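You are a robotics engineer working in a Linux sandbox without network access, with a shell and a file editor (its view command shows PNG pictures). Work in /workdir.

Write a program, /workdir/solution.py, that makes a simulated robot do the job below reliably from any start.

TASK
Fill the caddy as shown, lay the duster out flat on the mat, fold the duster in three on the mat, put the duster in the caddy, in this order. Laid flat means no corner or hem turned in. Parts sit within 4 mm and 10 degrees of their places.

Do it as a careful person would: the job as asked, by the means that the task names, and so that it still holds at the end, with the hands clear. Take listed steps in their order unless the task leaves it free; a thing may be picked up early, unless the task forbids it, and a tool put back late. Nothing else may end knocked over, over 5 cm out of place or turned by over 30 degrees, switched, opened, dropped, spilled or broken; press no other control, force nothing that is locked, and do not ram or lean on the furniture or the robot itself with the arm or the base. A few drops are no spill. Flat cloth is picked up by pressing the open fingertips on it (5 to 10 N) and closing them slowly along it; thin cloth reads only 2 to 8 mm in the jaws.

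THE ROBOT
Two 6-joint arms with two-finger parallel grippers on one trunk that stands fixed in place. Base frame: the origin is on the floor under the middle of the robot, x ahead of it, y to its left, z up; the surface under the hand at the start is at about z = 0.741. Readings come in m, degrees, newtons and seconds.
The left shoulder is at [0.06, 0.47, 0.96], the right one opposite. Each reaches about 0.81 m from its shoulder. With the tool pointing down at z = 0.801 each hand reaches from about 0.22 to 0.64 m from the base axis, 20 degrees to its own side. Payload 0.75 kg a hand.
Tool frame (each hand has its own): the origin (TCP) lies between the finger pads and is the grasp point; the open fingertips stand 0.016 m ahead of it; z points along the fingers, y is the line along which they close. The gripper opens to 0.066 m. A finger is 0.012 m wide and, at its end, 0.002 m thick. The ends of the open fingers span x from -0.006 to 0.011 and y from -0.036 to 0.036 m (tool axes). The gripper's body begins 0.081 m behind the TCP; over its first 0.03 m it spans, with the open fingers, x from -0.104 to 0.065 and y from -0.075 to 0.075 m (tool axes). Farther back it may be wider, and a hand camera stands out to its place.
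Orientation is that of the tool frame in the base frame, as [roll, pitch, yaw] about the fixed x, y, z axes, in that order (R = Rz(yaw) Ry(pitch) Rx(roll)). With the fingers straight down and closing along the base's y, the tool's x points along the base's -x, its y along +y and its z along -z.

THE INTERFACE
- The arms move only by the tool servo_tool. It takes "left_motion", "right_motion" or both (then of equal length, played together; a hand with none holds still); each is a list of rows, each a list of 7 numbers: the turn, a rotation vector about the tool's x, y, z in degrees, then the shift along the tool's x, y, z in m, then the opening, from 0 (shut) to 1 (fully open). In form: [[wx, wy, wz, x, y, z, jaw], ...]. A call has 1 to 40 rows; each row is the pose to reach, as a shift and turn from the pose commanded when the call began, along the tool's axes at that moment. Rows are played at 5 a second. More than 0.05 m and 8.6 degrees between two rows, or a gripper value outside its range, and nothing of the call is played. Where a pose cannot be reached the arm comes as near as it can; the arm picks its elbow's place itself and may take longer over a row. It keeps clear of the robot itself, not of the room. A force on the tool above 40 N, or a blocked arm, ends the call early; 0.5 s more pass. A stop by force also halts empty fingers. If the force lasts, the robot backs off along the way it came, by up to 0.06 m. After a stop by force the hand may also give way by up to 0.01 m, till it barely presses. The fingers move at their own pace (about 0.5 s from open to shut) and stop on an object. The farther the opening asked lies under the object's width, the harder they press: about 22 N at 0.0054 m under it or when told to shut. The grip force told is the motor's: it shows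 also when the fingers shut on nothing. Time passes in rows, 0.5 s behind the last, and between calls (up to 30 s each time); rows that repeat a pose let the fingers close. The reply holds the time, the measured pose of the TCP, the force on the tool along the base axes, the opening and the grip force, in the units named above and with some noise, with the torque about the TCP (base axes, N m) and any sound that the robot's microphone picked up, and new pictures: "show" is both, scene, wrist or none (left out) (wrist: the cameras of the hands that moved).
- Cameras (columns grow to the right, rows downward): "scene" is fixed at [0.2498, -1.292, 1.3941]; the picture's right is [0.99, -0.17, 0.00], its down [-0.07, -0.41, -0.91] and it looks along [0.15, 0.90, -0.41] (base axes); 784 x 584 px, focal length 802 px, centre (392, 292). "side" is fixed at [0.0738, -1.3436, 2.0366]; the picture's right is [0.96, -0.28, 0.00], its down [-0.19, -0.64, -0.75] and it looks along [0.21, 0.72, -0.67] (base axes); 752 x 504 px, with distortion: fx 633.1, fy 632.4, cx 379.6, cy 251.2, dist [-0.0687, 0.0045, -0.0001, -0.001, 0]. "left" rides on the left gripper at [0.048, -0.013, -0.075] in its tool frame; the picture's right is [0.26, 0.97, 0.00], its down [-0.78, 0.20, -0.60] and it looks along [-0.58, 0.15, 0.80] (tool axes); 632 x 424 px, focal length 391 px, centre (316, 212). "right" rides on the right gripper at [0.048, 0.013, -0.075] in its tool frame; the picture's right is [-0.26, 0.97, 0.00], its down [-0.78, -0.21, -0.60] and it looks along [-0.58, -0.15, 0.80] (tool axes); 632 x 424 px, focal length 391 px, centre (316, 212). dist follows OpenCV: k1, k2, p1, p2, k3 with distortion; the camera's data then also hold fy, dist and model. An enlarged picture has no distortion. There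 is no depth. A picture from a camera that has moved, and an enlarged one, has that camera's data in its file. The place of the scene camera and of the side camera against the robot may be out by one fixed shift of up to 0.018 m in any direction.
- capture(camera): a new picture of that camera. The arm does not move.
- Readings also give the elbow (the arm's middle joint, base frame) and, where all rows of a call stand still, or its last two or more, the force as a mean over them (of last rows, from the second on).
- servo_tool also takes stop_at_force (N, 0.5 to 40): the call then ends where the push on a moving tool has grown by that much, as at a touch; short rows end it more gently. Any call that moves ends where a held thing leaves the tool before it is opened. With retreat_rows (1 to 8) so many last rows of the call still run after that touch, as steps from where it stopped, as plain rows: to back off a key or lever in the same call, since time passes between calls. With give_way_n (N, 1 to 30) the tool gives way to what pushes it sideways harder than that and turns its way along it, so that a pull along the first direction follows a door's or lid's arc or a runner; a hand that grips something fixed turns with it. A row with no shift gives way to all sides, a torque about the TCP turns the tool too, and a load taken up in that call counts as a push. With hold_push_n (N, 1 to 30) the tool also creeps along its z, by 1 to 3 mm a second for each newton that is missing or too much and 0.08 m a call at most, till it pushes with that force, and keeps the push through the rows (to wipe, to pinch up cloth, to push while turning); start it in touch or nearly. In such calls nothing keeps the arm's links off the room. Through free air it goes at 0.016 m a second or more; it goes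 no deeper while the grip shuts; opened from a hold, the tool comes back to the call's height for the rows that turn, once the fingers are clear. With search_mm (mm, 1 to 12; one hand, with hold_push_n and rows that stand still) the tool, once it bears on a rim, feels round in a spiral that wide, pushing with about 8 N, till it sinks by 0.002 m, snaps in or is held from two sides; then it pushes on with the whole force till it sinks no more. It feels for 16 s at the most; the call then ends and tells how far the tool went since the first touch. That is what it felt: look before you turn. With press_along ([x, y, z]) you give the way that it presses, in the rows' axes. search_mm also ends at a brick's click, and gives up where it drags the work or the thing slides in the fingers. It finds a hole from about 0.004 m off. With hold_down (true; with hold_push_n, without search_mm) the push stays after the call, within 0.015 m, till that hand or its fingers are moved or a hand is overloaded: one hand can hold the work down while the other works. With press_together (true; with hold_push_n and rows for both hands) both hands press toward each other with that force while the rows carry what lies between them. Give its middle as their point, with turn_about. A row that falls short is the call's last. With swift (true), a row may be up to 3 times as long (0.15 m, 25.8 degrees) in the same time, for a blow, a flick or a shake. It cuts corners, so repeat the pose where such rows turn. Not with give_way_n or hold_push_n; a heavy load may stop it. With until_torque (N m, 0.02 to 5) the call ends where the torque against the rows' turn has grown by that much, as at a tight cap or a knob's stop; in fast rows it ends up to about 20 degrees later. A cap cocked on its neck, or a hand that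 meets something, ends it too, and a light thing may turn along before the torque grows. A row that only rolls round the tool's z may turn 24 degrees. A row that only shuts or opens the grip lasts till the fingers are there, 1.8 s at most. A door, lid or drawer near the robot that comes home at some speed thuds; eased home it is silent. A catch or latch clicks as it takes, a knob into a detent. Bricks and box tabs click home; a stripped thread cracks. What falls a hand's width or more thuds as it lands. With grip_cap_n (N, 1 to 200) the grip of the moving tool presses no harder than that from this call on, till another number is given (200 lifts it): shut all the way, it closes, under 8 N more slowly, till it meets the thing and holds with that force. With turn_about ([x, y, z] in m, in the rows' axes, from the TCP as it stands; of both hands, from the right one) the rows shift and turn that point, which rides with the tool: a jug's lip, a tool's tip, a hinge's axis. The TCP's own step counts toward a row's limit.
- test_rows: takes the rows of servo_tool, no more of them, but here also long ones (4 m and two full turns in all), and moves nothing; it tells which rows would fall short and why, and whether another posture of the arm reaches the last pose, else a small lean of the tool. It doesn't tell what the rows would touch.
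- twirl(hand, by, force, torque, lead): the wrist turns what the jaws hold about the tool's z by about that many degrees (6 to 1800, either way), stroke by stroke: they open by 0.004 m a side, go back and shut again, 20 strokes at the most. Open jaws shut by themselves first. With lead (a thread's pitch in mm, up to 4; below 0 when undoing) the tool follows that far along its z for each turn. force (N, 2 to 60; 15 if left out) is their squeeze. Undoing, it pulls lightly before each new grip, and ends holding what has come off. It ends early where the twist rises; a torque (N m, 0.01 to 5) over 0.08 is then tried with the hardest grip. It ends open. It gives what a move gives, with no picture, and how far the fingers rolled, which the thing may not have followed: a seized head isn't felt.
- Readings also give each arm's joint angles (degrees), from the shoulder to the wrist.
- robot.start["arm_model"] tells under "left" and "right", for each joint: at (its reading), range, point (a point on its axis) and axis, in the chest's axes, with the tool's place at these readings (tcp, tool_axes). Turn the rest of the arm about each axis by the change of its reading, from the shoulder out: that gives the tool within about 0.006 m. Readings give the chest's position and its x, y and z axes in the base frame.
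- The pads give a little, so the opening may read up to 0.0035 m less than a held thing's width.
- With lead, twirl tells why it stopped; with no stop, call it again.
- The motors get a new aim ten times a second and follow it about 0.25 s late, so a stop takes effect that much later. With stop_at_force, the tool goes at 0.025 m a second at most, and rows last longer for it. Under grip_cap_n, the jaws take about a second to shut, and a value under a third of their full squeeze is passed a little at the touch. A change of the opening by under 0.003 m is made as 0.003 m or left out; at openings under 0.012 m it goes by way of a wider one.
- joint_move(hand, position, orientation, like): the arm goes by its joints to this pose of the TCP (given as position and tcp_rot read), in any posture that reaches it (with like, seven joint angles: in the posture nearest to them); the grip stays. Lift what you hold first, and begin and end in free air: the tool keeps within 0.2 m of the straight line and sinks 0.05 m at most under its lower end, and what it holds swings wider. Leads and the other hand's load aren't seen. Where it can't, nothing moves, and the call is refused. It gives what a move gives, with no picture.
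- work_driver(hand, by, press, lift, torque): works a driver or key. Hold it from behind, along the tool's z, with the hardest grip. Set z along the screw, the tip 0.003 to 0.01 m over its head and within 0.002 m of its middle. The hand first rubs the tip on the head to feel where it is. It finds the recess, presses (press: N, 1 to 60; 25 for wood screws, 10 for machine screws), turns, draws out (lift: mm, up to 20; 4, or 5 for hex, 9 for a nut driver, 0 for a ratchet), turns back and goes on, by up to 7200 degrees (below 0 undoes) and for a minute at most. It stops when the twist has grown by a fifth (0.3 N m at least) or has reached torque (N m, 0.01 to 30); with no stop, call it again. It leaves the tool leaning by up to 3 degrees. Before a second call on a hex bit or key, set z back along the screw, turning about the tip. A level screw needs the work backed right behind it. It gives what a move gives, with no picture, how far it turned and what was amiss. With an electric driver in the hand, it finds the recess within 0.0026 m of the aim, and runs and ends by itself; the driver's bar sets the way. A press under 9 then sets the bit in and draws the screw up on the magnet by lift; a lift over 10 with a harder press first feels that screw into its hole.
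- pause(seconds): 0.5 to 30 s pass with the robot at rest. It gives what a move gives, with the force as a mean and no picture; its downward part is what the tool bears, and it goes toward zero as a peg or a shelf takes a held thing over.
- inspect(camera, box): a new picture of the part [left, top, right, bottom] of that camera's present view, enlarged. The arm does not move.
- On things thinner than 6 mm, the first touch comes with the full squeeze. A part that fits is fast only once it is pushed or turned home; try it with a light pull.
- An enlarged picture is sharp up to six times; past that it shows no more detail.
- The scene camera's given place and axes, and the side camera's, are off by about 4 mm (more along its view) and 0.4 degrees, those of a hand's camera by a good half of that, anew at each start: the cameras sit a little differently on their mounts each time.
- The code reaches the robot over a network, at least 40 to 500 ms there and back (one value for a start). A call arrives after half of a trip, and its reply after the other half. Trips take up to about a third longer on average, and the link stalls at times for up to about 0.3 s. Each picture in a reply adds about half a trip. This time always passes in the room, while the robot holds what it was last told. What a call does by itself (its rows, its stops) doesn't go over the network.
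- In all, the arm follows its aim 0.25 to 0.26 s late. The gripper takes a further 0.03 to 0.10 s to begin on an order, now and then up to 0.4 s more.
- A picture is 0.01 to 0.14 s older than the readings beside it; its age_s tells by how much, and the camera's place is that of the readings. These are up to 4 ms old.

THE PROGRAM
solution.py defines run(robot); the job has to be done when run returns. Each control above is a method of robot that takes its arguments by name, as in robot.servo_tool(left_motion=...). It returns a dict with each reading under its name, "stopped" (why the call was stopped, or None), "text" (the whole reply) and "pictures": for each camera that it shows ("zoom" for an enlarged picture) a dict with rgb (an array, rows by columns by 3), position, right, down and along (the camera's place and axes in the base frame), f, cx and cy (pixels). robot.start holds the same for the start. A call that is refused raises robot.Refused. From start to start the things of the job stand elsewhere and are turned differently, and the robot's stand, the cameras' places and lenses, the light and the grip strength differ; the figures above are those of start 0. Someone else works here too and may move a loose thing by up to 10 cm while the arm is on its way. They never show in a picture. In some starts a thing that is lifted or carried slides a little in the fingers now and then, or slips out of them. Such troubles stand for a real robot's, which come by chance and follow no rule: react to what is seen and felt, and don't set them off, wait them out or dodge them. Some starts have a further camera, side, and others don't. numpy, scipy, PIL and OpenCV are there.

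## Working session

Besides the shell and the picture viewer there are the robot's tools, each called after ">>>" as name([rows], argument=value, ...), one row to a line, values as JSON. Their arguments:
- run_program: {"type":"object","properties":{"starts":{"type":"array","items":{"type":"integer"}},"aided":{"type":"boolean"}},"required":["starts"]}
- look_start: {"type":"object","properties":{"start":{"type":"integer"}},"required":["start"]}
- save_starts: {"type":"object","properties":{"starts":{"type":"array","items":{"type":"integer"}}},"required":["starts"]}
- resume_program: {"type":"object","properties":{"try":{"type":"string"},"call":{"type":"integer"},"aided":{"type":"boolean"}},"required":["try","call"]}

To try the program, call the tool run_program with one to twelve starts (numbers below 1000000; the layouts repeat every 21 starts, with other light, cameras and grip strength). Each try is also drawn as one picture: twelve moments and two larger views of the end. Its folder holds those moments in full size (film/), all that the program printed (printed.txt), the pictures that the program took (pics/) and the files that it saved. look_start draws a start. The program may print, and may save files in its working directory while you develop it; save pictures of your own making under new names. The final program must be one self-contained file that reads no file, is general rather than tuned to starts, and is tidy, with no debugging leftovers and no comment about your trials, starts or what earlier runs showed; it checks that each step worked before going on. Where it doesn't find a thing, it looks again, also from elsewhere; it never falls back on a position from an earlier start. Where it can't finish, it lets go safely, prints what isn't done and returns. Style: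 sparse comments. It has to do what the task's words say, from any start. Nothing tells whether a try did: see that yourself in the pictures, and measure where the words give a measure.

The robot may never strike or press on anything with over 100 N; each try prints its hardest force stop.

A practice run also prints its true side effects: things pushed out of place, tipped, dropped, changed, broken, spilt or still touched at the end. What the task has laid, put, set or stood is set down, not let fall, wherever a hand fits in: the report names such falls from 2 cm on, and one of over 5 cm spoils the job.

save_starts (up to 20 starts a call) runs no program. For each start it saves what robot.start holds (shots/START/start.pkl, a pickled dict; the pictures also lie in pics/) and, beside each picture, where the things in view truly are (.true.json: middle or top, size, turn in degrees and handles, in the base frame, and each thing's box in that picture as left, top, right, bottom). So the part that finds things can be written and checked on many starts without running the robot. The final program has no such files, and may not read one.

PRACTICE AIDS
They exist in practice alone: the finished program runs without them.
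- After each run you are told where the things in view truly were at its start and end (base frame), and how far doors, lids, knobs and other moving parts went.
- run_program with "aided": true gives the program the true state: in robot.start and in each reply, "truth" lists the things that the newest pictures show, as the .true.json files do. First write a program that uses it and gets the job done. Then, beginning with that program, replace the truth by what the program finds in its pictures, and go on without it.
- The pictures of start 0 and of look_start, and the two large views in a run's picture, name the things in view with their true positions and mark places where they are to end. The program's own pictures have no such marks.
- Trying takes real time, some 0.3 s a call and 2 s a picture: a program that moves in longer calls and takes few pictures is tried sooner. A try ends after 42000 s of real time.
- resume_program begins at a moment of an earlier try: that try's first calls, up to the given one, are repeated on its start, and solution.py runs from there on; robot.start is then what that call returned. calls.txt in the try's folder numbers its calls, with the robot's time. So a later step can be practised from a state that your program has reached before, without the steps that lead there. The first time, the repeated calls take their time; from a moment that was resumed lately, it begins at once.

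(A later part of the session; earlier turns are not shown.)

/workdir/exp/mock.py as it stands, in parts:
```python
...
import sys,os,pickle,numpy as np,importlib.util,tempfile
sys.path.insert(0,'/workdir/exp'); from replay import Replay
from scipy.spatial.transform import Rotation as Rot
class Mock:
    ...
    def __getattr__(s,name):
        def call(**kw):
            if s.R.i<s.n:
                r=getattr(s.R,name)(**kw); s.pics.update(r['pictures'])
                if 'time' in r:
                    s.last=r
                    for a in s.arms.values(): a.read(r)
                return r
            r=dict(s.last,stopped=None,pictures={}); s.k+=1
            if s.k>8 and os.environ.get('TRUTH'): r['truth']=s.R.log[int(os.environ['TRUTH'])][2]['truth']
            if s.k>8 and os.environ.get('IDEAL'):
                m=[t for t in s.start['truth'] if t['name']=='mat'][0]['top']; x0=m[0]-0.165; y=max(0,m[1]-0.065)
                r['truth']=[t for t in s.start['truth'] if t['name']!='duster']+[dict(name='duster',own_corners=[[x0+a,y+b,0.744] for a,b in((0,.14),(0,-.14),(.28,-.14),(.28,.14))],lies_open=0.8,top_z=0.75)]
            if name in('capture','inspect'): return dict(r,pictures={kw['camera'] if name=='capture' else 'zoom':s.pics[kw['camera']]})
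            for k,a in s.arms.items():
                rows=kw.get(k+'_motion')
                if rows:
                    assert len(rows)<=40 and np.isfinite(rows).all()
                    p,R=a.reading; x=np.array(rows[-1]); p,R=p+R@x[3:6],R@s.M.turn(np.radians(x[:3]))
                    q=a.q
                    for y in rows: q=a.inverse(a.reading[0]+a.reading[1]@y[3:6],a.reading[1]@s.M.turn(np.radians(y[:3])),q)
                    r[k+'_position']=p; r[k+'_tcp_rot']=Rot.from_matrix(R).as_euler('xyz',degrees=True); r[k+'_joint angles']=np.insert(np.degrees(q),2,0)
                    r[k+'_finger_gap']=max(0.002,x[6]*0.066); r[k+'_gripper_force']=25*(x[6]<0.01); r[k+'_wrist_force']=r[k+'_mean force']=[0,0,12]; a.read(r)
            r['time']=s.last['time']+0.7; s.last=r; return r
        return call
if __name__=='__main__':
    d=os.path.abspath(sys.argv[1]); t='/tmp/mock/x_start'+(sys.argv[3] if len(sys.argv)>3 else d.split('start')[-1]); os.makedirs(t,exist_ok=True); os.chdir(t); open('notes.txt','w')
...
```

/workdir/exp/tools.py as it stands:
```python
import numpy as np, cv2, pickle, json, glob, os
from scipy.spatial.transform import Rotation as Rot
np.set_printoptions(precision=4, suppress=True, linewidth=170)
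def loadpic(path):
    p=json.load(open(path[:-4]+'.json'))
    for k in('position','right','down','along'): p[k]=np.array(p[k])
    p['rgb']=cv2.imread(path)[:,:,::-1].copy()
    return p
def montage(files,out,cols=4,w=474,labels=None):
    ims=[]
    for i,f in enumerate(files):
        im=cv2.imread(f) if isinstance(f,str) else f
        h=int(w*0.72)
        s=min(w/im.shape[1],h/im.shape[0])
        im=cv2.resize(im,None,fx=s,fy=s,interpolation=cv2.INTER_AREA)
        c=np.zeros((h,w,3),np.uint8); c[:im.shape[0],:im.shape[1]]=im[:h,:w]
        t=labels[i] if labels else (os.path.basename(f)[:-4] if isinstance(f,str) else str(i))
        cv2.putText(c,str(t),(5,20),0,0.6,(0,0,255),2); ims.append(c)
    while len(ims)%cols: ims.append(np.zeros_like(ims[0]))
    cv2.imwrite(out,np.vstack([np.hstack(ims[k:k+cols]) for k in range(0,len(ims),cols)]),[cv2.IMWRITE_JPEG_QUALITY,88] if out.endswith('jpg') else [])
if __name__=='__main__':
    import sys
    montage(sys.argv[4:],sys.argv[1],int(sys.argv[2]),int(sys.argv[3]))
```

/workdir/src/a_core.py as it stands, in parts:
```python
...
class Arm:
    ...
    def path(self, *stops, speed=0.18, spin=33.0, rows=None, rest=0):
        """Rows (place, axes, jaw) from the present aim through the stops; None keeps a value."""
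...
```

>>> run_program(starts=[1,2,6,22,15,16,19,40], aided=true)

```text
start 1: the program ran to its end; ended at 231 s after 135 calls; force stops 0; side effects: none; picture: runs/013_start1/film.png
truly, at the start (base frame, m): caddy middle [0.428, -0.366, 0.755], turned -91.0 degrees; beeswax tin middle [0.372, 0.317, 0.757], turned -152.0 degrees; cork rubbing block middle [0.358, 0.399, 0.758], turned 89.0 degrees; pale filler stick middle [0.317, 0.439, 0.765], turned 110.0 degrees; dark filler stick middle [0.273, 0.319, 0.765], turned -7.0 degrees; small oil bottle middle [0.281, 0.382, 0.781], turned -141.0 degrees; duster middle [0.534, 0.378, 0.752], its own corners [[0.413, 0.481, 0.741], [0.462, 0.261, 0.746], [0.633, 0.311, 0.742], [0.626, 0.48, 0.742]], 51% lying open; mat top [0.44, 0.015, 0.743], turned -90.0 degrees; caddy top [0.428, -0.398, 0.746], turned -91.0 degrees; leaflet middle [0.769, 0.22, 0.873], turned -90.0 degrees
truly, at the end (base frame, m): caddy middle [0.428, -0.366, 0.755], turned -91.0 degrees; beeswax tin middle [0.372, 0.317, 0.757], turned -152.0 degrees; cork rubbing block middle [0.358, 0.399, 0.758], turned 89.0 degrees; pale filler stick middle [0.317, 0.439, 0.765], turned 110.0 degrees; dark filler stick middle [0.273, 0.319, 0.765], turned -7.0 degrees; small oil bottle middle [0.281, 0.382, 0.781], turned -141.0 degrees; duster middle [0.387, -0.399, 0.76], its own corners [[0.527, -0.466, 0.771], [0.271, -0.437, 0.765], [0.303, -0.406, 0.749], [0.478, -0.405, 0.747]], 30% lying open; mat top [0.44, 0.015, 0.743], turned -90.0 degrees; caddy top [0.428, -0.398, 0.746], turned -91.0 degrees; forked post middle [0.33, -0.561, 0.75], turned 0.0 degrees; model slat middle [0.498, -0.5, 0.745], turned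 0.0 degrees; crest rail middle [0.498, -0.556, 0.747], turned 0.0 degrees; model leg middle [0.31, -0.667, 0.768], turned -93.0 degrees; cherry plank middle [0.498, -0.61, 0.752], turned 0.0 degrees; dark plank middle [0.498, -0.653, 0.752], turned 0.0 degrees; model leg middle [0.318, -0.733, 0.768], turned -88.0 degrees

start 2: the program ran to its end; ended at 242 s after 137 calls; force stops 0; side effects: none; picture: runs/013_start2/film.png
truly, at the start (base frame, m): caddy middle [0.431, -0.354, 0.755], turned -91.0 degrees; beeswax tin middle [0.295, 0.369, 0.757], turned -100.0 degrees; cork rubbing block middle [0.305, 0.453, 0.758], turned -177.0 degrees; pale filler stick middle [0.378, 0.318, 0.765], turned 72.0 degrees; dark filler stick middle [0.311, 0.298, 0.765], turned 113.0 degrees; small oil bottle middle [0.364, 0.408, 0.781], turned 61.0 degrees; duster middle [0.534, 0.378, 0.752], its own corners [[0.413, 0.481, 0.741], [0.462, 0.26, 0.746], [0.633, 0.311, 0.742], [0.626, 0.48, 0.742]], 51% lying open; mat top [0.44, 0.015, 0.743], turned -90.0 degrees; caddy top [0.431, -0.386, 0.746], turned -91.0 degrees; leaflet middle [0.769, 0.22, 0.873], turned -90.0 degrees
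truly, at the end (base frame, m): caddy middle [0.431, -0.354, 0.755], turned -91.0 degrees; beeswax tin middle [0.295, 0.369, 0.757], turned -100.0 degrees; cork rubbing block middle [0.305, 0.453, 0.758], turned -177.0 degrees; pale filler stick middle [0.377, 0.318, 0.765], turned 70.0 degrees; dark filler stick middle [0.311, 0.298, 0.765], turned 113.0 degrees; small oil bottle middle [0.364, 0.408, 0.781], turned 61.0 degrees; duster middle [0.44, -0.366, 0.759], its own corners [[0.558, -0.291, 0.782], [0.358, -0.408, 0.747], [0.36, -0.389, 0.748], [0.58, -0.364, 0.765]], 34% lying open; mat top [0.44, 0.015, 0.743], turned -90.0 degrees; caddy top [0.431, -0.386, 0.746], turned -91.0 degrees; forked post middle [0.33, -0.561, 0.75], turned 0.0 degrees; model slat middle [0.498, -0.5, 0.745], turned 0.0 degrees; crest rail middle [0.498, -0.556, 0.747], turned 0.0 degrees; model leg middle [0.31, -0.667, 0.768], turned -93.0 degrees; cherry plank middle [0.498, -0.61, 0.752], turned 0.0 degrees; dark plank middle [0.498, -0.653, 0.752], turned 0.0 degrees

start 6: the program ran to its end; ended at 215 s after 123 calls; force stops 0; side effects: none; picture: runs/013_start6/film.png
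truly, at the start (base frame, m): caddy middle [0.456, -0.354, 0.755], turned -86.0 degrees; beeswax tin middle [0.359, 0.306, 0.757], turned 98.0 degrees; cork rubbing block middle [0.376, 0.382, 0.758], turned -84.0 degrees; pale filler stick middle [0.285, 0.343, 0.765], turned -25.0 degrees; dark filler stick middle [0.299, 0.466, 0.765], turned -80.0 degrees; small oil bottle middle [0.31, 0.399, 0.781], turned 162.0 degrees; duster middle [0.534, 0.378, 0.752], its own corners [[0.413, 0.481, 0.741], [0.462, 0.26, 0.746], [0.633, 0.311, 0.742], [0.626, 0.48, 0.742]], 51% lying open; mat top [0.44, 0.015, 0.743], turned -90.0 degrees; caddy top [0.459, -0.386, 0.746], turned -86.0 degrees
truly, at the end (base frame, m): caddy middle [0.456, -0.354, 0.755], turned -86.0 degrees; beeswax tin middle [0.359, 0.306, 0.757], turned 98.0 degrees; cork rubbing block middle [0.376, 0.382, 0.758], turned -84.0 degrees; pale filler stick middle [0.285, 0.343, 0.765], turned -25.0 degrees; dark filler stick middle [0.299, 0.466, 0.765], turned -80.0 degrees; small oil bottle middle [0.31, 0.399, 0.781], turned 162.0 degrees; duster middle [0.434, -0.395, 0.759], its own corners [[0.442, -0.324, 0.747], [0.327, -0.376, 0.75], [0.341, -0.447, 0.759], [0.545, -0.426, 0.747]], 28% lying open; mat top [0.44, 0.015, 0.743], turned -90.0 degrees; caddy top [0.459, -0.386, 0.746], turned -86.0 degrees; forked post middle [0.33, -0.561, 0.75], turned 0.0 degrees; model slat middle [0.498, -0.5, 0.745], turned 0.0 degrees; crest rail middle [0.498, -0.556, 0.747], turned 0.0 degrees; model leg middle [0.31, -0.667, 0.768], turned -93.0 degrees; cherry plank middle [0.498, -0.61, 0.752], turned 0.0 degrees; dark plank middle [0.498, -0.653, 0.752], turned 0.0 degrees; model leg middle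 [0.318, -0.733, 0.768], turned -88.0 degrees

start 22: the program ran to its end; ended at 180 s after 98 calls; force stops 9, the hardest at 40 N; side effects: care cloth is still touched; picture: runs/013_start22/film.png
truly, at the start (base frame, m): caddy middle [0.428, -0.366, 0.755], turned -91.0 degrees; beeswax tin middle [0.372, 0.317, 0.757], turned -152.0 degrees; cork rubbing block middle [0.358, 0.399, 0.758], turned 89.0 degrees; pale filler stick middle [0.318, 0.439, 0.765], turned 110.0 degrees; dark filler stick middle [0.273, 0.319, 0.765], turned -7.0 degrees; small oil bottle middle [0.281, 0.382, 0.781], turned -141.0 degrees; duster middle [0.534, 0.378, 0.752], its own corners [[0.413, 0.481, 0.741], [0.462, 0.26, 0.746], [0.633, 0.311, 0.742], [0.626, 0.48, 0.742]], 51% lying open; mat top [0.44, 0.015, 0.743], turned -90.0 degrees; caddy top [0.428, -0.398, 0.746], turned -91.0 degrees
truly, at the end (base frame, m): caddy middle [0.428, -0.366, 0.755], turned -91.0 degrees; beeswax tin middle [0.372, 0.317, 0.757], turned -152.0 degrees; cork rubbing block middle [0.358, 0.399, 0.758], turned 89.0 degrees; pale filler stick middle [0.318, 0.439, 0.765], turned 110.0 degrees; dark filler stick middle [0.273, 0.319, 0.765], turned -7.0 degrees; small oil bottle middle [0.281, 0.382, 0.781], turned -141.0 degrees; duster middle [0.461, -0.04, 0.751], its own corners [[0.342, 0.094, 0.753], [0.32, -0.084, 0.744], [0.547, -0.072, 0.743], [0.513, 0.051, 0.745]], 46% lying open; mat top [0.44, 0.015, 0.743], turned -90.0 degrees; caddy top [0.428, -0.398, 0.746], turned -91.0 degrees; leaflet middle [0.769, 0.22, 0.873], turned -90.0 degrees; leaflet middle [0.732, -0.305, 0.873], turned -93.0 degrees
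crash

start 15: the program ran to its end; ended at 241 s after 137 calls; force stops 0; side effects: none; picture: runs/013_start15/film.png
truly, at the start (base frame, m): caddy middle [0.523, -0.412, 0.755], turned -88.0 degrees; beeswax tin middle [0.315, 0.243, 0.757], turned 66.0 degrees; cork rubbing block middle [0.401, 0.4, 0.758], turned 92.0 degrees; pale filler stick middle [0.412, 0.272, 0.765], turned 22.0 degrees; dark filler stick middle [0.291, 0.318, 0.765], turned -12.0 degrees; small oil bottle middle [0.352, 0.32, 0.781], turned -61.0 degrees; duster middle [0.584, 0.328, 0.752], its own corners [[0.463, 0.431, 0.741], [0.512, 0.21, 0.746], [0.683, 0.261, 0.742], [0.676, 0.43, 0.742]], 51% lying open; mat top [0.49, -0.035, 0.743], turned -90.0 degrees; caddy top [0.524, -0.444, 0.746], turned -88.0 degrees
truly, at the end (base frame, m): caddy middle [0.523, -0.412, 0.755], turned -88.0 degrees; beeswax tin middle [0.315, 0.243, 0.757], turned 66.0 degrees; cork rubbing block middle [0.401, 0.4, 0.758], turned 92.0 degrees; pale filler stick middle [0.412, 0.272, 0.765], turned 22.0 degrees; dark filler stick middle [0.291, 0.318, 0.765], turned -12.0 degrees; small oil bottle middle [0.352, 0.32, 0.781], turned -61.0 degrees; duster middle [0.502, -0.425, 0.758], its own corners [[0.628, -0.438, 0.747], [0.396, -0.451, 0.747], [0.404, -0.449, 0.764], [0.616, -0.409, 0.748]], 23% lying open; mat top [0.49, -0.035, 0.743], turned -90.0 degrees; caddy top [0.524, -0.444, 0.746], turned -88.0 degrees; forked post middle [0.38, -0.611, 0.75], turned 0.0 degrees; model slat middle [0.548, -0.55, 0.745], turned 0.0 degrees; crest rail middle [0.548, -0.606, 0.747], turned 0.0 degrees; cherry plank middle [0.548, -0.66, 0.752], turned 0.0 degrees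; model leg middle [0.36, -0.717, 0.768], turned -93.0 degrees; dark plank middle [0.548, -0.703, 0.752], turned 0.0 degrees; model leg middle [0.368, -0.783, 0.768], turned -88.0 degrees

start 16: the program ran to its end; ended at 236 s after 130 calls; force stops 0; side effects: none; picture: runs/013_start16/film.png
truly, at the start (base frame, m): caddy middle [0.535, -0.302, 0.755], turned -85.0 degrees; beeswax tin middle [0.497, 0.37, 0.757], turned 126.0 degrees; cork rubbing block middle [0.456, 0.465, 0.758], turned -60.0 degrees; pale filler stick middle [0.392, 0.466, 0.765], turned 135.0 degrees; dark filler stick middle [0.411, 0.355, 0.765], turned -60.0 degrees; small oil bottle middle [0.369, 0.41, 0.781], turned -8.0 degrees; duster middle [0.634, 0.428, 0.752], its own corners [[0.513, 0.531, 0.741], [0.562, 0.31, 0.746], [0.733, 0.361, 0.742], [0.726, 0.53, 0.742]], 51% lying open; mat top [0.54, 0.065, 0.743], turned -90.0 degrees; caddy top [0.538, -0.334, 0.746], turned -85.0 degrees; leaflet middle [0.869, 0.27, 0.873], turned -90.0 degrees
truly, at the end (base frame, m): caddy middle [0.535, -0.302, 0.755], turned -85.0 degrees; beeswax tin middle [0.497, 0.37, 0.757], turned 126.0 degrees; cork rubbing block middle [0.456, 0.465, 0.758], turned -60.0 degrees; pale filler stick middle [0.392, 0.466, 0.765], turned 135.0 degrees; dark filler stick middle [0.411, 0.355, 0.765], turned -60.0 degrees; small oil bottle middle [0.369, 0.41, 0.781], turned -8.0 degrees; duster middle [0.515, -0.327, 0.757], its own corners [[0.669, -0.375, 0.747], [0.425, -0.405, 0.762], [0.399, -0.338, 0.765], [0.61, -0.291, 0.752]], 35% lying open; mat top [0.54, 0.065, 0.743], turned -90.0 degrees; caddy top [0.538, -0.334, 0.746], turned -85.0 degrees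; forked post middle [0.43, -0.511, 0.75], turned 0.0 degrees; model slat middle [0.598, -0.45, 0.745], turned 0.0 degrees; crest rail middle [0.598, -0.506, 0.747], turned 0.0 degrees; model leg middle [0.41, -0.617, 0.768], turned -93.0 degrees; cherry plank middle [0.598, -0.56, 0.752], turned 0.0 degrees; dark plank middle [0.598, -0.603, 0.752], turned 0.0 degrees; model leg middle [0.418, -0.683, 0.768], turned -88.0 degrees

start 19: the program ran to its end; ended at 236 s after 135 calls; force stops 0; side effects: none; picture: runs/013_start19/film.png
truly, at the start (base frame, m): caddy middle [0.525, -0.418, 0.755], turned -90.0 degrees; beeswax tin middle [0.372, 0.385, 0.757], turned 88.0 degrees; cork rubbing block middle [0.409, 0.317, 0.758], turned 162.0 degrees; pale filler stick middle [0.292, 0.088, 0.765], turned -67.0 degrees; dark filler stick middle [0.307, 0.228, 0.765], turned 31.0 degrees; small oil bottle middle [0.351, 0.305, 0.781], turned 4.0 degrees; duster middle [0.579, 0.309, 0.741], its own corners [[0.44, 0.455, 0.74], [0.43, 0.176, 0.744], [0.714, 0.167, 0.741], [0.718, 0.447, 0.741]], 100% lying open; mat top [0.49, -0.035, 0.743], turned -90.0 degrees; caddy top [0.525, -0.45, 0.746], turned -90.0 degrees
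truly, at the end (base frame, m): caddy middle [0.525, -0.418, 0.755], turned -90.0 degrees; beeswax tin middle [0.372, 0.385, 0.757], turned 88.0 degrees; cork rubbing block middle [0.407, 0.314, 0.758], turned 156.0 degrees; pale filler stick middle [0.292, 0.088, 0.765], turned -67.0 degrees; dark filler stick middle [0.307, 0.228, 0.765], turned 31.0 degrees; small oil bottle middle [0.351, 0.305, 0.781], turned 4.0 degrees; duster middle [0.506, -0.44, 0.759], its own corners [[0.623, -0.513, 0.763], [0.377, -0.468, 0.762], [0.39, -0.441, 0.755], [0.631, -0.418, 0.758]], 33% lying open; mat top [0.49, -0.035, 0.743], turned -90.0 degrees; caddy top [0.525, -0.45, 0.746], turned -90.0 degrees; forked post middle [0.38, -0.611, 0.75], turned 0.0 degrees; model slat middle [0.548, -0.55, 0.745], turned 0.0 degrees; crest rail middle [0.548, -0.606, 0.747], turned 0.0 degrees; model leg middle [0.36, -0.717, 0.768], turned -93.0 degrees; cherry plank middle [0.548, -0.66, 0.752], turned 0.0 degrees; dark plank middle [0.548, -0.703, 0.752], turned 0.0 degrees; model leg middle [0.368, -0.783, 0.768], turned -88.0 degrees

start 40: the program ran to its end; ended at 266 s after 165 calls; force stops 0; side effects: none; picture: runs/013_start40/film.png
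truly, at the start (base frame, m): caddy middle [0.525, -0.418, 0.755], turned -90.0 degrees; beeswax tin middle [0.372, 0.385, 0.757], turned 88.0 degrees; cork rubbing block middle [0.409, 0.317, 0.758], turned 162.0 degrees; pale filler stick middle [0.292, 0.088, 0.765], turned -67.0 degrees; dark filler stick middle [0.307, 0.228, 0.765], turned 31.0 degrees; small oil bottle middle [0.351, 0.305, 0.781], turned 4.0 degrees; duster middle [0.579, 0.309, 0.741], its own corners [[0.44, 0.455, 0.74], [0.43, 0.176, 0.744], [0.713, 0.167, 0.741], [0.718, 0.447, 0.741]], 100% lying open; mat top [0.49, -0.035, 0.743], turned -90.0 degrees; caddy top [0.525, -0.45, 0.746], turned -90.0 degrees
truly, at the end (base frame, m): caddy middle [0.525, -0.418, 0.755], turned -90.0 degrees; beeswax tin middle [0.372, 0.385, 0.757], turned 88.0 degrees; cork rubbing block middle [0.408, 0.315, 0.758], turned 159.0 degrees; pale filler stick middle [0.292, 0.088, 0.765], turned -67.0 degrees; dark filler stick middle [0.307, 0.228, 0.765], turned 31.0 degrees; small oil bottle middle [0.351, 0.305, 0.781], turned 4.0 degrees; duster middle [0.489, -0.427, 0.762], its own corners [[0.618, -0.482, 0.747], [0.391, -0.473, 0.755], [0.42, -0.472, 0.747], [0.568, -0.446, 0.746]], 23% lying open; mat top [0.49, -0.035, 0.743], turned -90.0 degrees; caddy top [0.525, -0.45, 0.746], turned -90.0 degrees; forked post middle [0.38, -0.611, 0.75], turned 0.0 degrees; model slat middle [0.548, -0.55, 0.745], turned 0.0 degrees; crest rail middle [0.548, -0.606, 0.747], turned 0.0 degrees; model leg middle [0.36, -0.717, 0.768], turned -93.0 degrees; cherry plank middle [0.548, -0.66, 0.752], turned 0.0 degrees; dark plank middle [0.548, -0.703, 0.752], turned 0.0 degrees; model leg middle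 [0.368, -0.783, 0.768], turned -88.0 degrees
```

```bash
cd /workdir; for s in 1 2 6 22 15 16 19 40; do echo == $s; grep -h -E "duster|CRASH|STOP|short" runs/013_start$s/notes.txt | grep -v start| sed -e 's/ duster.*\]\]//' -e 's/^\[[0-9]* t=[0-9]*\]//' -e 's/CRASH.*line/CRASH/' -e 's/\(short [-0-9.]\{6\}\)[0-9e-]*/\1/' -e 's/stopped in row//'| tr -d '()[],' | cut -c1-140 | tr '\n' '|'; echo; done
```

```text
== 1
 dragged 0.76 0.771| hung 0.17 1.066| short -0.000| laid 0.8 0.777| short 0.0115| pulled 0.54 0.768| short -0.000| pulled 0.78 0.777| short 0.0059| pulled 0.64 0.767| folded 0.35 0.769| folded 0.2 0.784| hung 0.1 1.096| above 0.11 1.066| laid 0.23 0.802| end 0.3 0.785|
== 2
 dragged 0.77 0.771| hung 0.15 1.057| short 0.0107| laid 0.93 0.768| short 0.0049| pulled 0.82 0.768| short -1.528| pulled 0.91 0.757| short 0.0013| pulled 0.84 0.767| folded 0.47 0.768| STOPPED  2 right hand: the held thing left the tool; the commanded pose is now the measured one| folded 0.28 0.785| hung 0.13 1.067| above 0.12 1.054| laid 0.33 0.786| end 0.34 0.783|
== 6
 dragged 0.77 0.773| hung 0.16 1.056| short 0.0020| laid 0.93 0.764| short 0.0006| pulled 0.73 0.769| short 0.0062| pulled 0.83 0.758| short -0.002| pulled 0.68 0.763| folded 0.34 0.767| folded 0.18 0.786| hung 0.13 1.092| above 0.11 1.064| laid 0.25 0.803| end 0.28 0.792|
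== 22
 dragged 0.73 0.775| hung 0.15 1.056| short 0.0135| laid 0.74 0.775| short 0.0282| pulled 0.53 0.769| short 0.0201| pulled 0.67 0.768| short 0.0361| pulled 0.47 0.771| STOPPED  13 left hand: the force on the tool passed its limit at 40 N the readings are from after the stop hand on the other arm; the comm| STOPPED  2 right hand: the force on the tool passed its limit at 40 N the readings are from after the stop hand on the other arm; the comm| STOPPED  4 right hand: the force on the tool passed its limit at 40 N the readings are from after the stop hand on the other arm; the comm| STOPPED  4 left hand: the force on the tool passed its limit at 40 N the readings are from after the stop hand on the other arm; the comma| STOPPED  7 left hand: the force on the tool passed its limit at 40 N the readings are from after the stop hand on the other arm; the comma| STOPPED  12 left hand: the force on the tool passed its limit at 40 N the readings are from after the stop hand on the other arm; the comm| STOPPED  5 right hand: the force on the tool passed its limit at 40 N the readings are from after the stop hand on the other arm; the comm| STOPPED  5 left hand: the force on the tool passed its limit at 40 N the readings are from after the stop hand on the other arm; the comma| STOPPED  5 left hand: the force on the tool passed its limit at 40 N the readings are from after the stop hand on the other arm; the comma| CRASH 216 in commands raise Failedf"the {self.name} hand cannot reach {p.round2}" <run_path>.Failed: the left hand cannot reach 0.49 0.03 0|
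== 15
 dragged 0.77 0.779| hung 0.17 1.059| short 0.0013| laid 0.92 0.762| short 0.0017| pulled 0.87 0.764| short 0.0016| pulled 0.89 0.755| short 0.0012| pulled 0.84 0.767| folded 0.45 0.772| STOPPED  2 left hand: the held thing left the tool; the commanded pose is now the measured one| folded 0.26 0.773| hung 0.09 1.074| above 0.1 1.05| laid 0.21 0.791| end 0.23 0.79|
== 16
 dragged 0.78 0.768| hung 0.15 1.069| short -0.000| laid 0.88 0.777| short 0.0068| pulled 0.73 0.767| short 0.0009| pulled 0.84 0.761| short 0.0008| pulled 0.83 0.767| folded 0.44 0.761| folded 0.36 0.774| hung 0.1 1.083| above 0.1 1.059| laid 0.31 0.795| end 0.35 0.785|
== 19
 dragged 0.89 0.766| STOPPED  2 right hand: the held thing left the tool; the commanded pose is now the measured one| short -0.000| laid 0.84 0.758| short 0.0107| pulled 0.63 0.773| short 0.0018| pulled 0.91 0.756| short 0.0009| pulled 0.87 0.761| folded 0.51 0.761| folded 0.28 0.766| hung 0.1 1.084| above 0.1 1.053| laid 0.29 0.789| end 0.33 0.781|
== 40
 dragged 0.85 0.765| STOPPED  2 right hand: the held thing left the tool; the commanded pose is now the measured one| short -0.001| laid 0.76 0.764| short 0.0309| pulled 0.62 0.77| short 0.0100| pulled 0.74 0.777| short -0.003| pulled 0.78 0.767| folded 0.36 0.769| STOPPED  2 right hand: the held thing left the tool; the commanded pose is now the measured one| folded 0.21 0.777| STOPPED  2 right hand: the held thing left the tool; the commanded pose is now the measured one| hung 0.1 1.077| above 0.08 1.054| laid 0.22 0.796| end 0.23 0.796|
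```

```bash
cd /workdir && cat > exp/top.py <<'E'
"""Top-down montage of a run's hand pictures: top.py out cam run:idx,idx ..."""
import sys,glob,cv2,numpy as np
sys.path.insert(0,'/workdir/exp'); from tools import *
def top(f,c=(0.47,0.0),half=0.24,n=300,z=0.746):
    p=loadpic(f); C=np.array([p['right'],p['down'],p['along']]).T
    t=np.linspace(half,-half,n); x,y=np.meshgrid(c[0]+t,c[1]+t,indexing='ij')
    l=(np.stack([x,y,x*0+z],-1)-p['position'])@C; uv=(l[...,:2]/l[...,2:]*p['f']+[p['cx'],p['cy']]).astype(np.float32)
    return cv2.remap(p['rgb'][:,:,::-1].copy(),uv[...,0],uv[...,1],cv2.INTER_CUBIC)
if __name__=='__main__':
    rows=[]; n=int(sys.argv[2]); a,b=map(int,sys.argv[3].split(':'))
    for r in sys.argv[4:]:
        F=sorted(glob.glob(f'runs/{r}/pics/*_right.png'))[a:b]; ims=[]
        for f in F:
            im=top(f,n=n); cv2.putText(im,r[4:]+' '+f.split('/')[-1][:3],(4,16),0,0.5,(0,0,255),1); ims.append(im)
        ims+=[np.zeros((n,n,3),np.uint8)]*(b-a-len(ims)); rows.append(np.hstack(ims))
    cv2.imwrite(sys.argv[1],np.vstack(rows),[cv2.IMWRITE_JPEG_QUALITY,88])
E
python3 exp/top.py v/a.jpg 260 7:14 013_start1 013_start2 013_start6 013_start15 013_start19
```

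```text
(no output)
```

View /workdir/v/a.jpg

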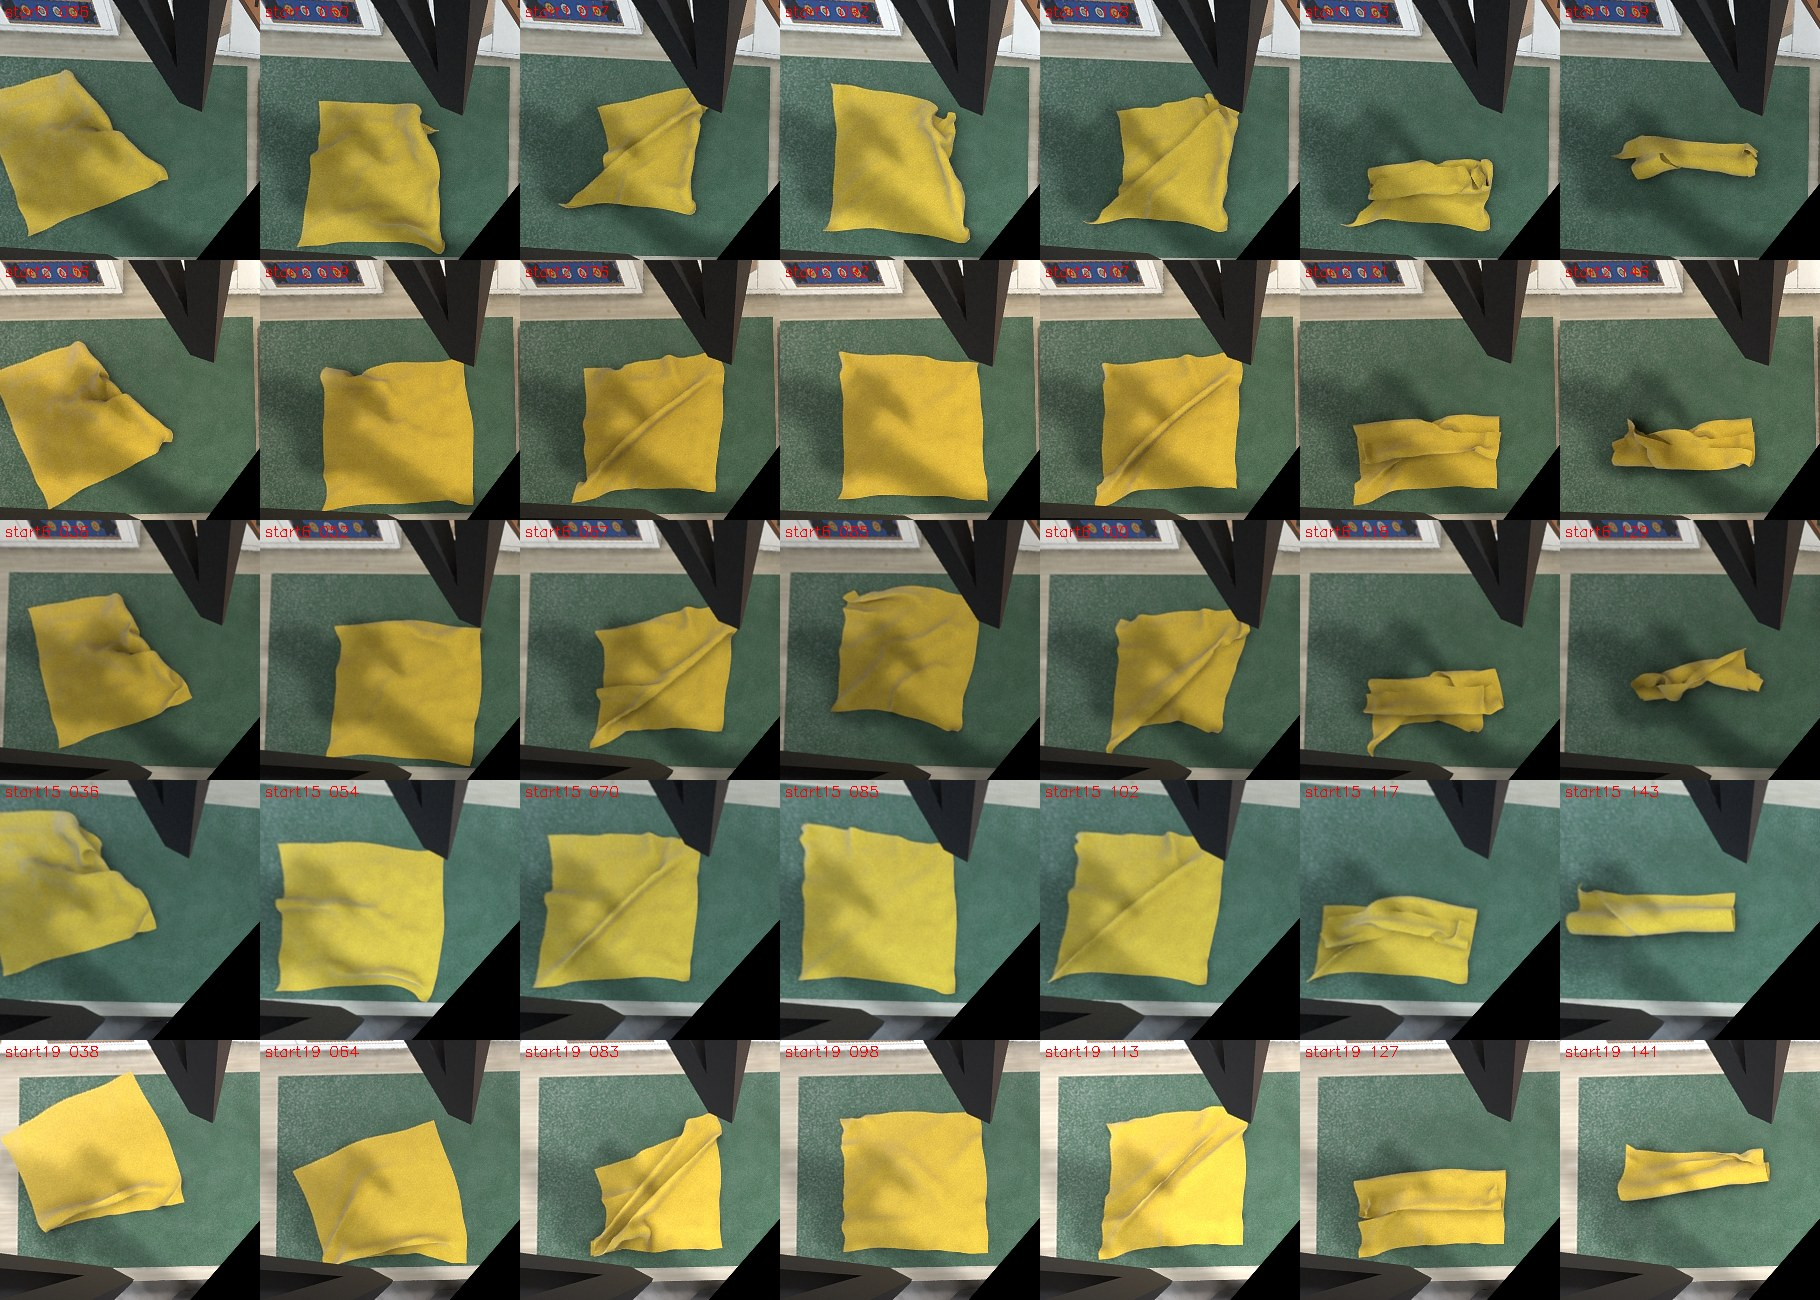

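```bash
cd /workdir && F=""; for s in 2 15 19; do F="$F $(ls runs/013_start$s/pics/*zoom.png | tail -2) $(ls runs/013_start$s/pics/*scene.png | tail -1) $(ls runs/013_start$s/pics/*right.png | tail -1)"; done; python3 exp/tools.py v/a.jpg 4 440 $F
```

```text
(no output)
```

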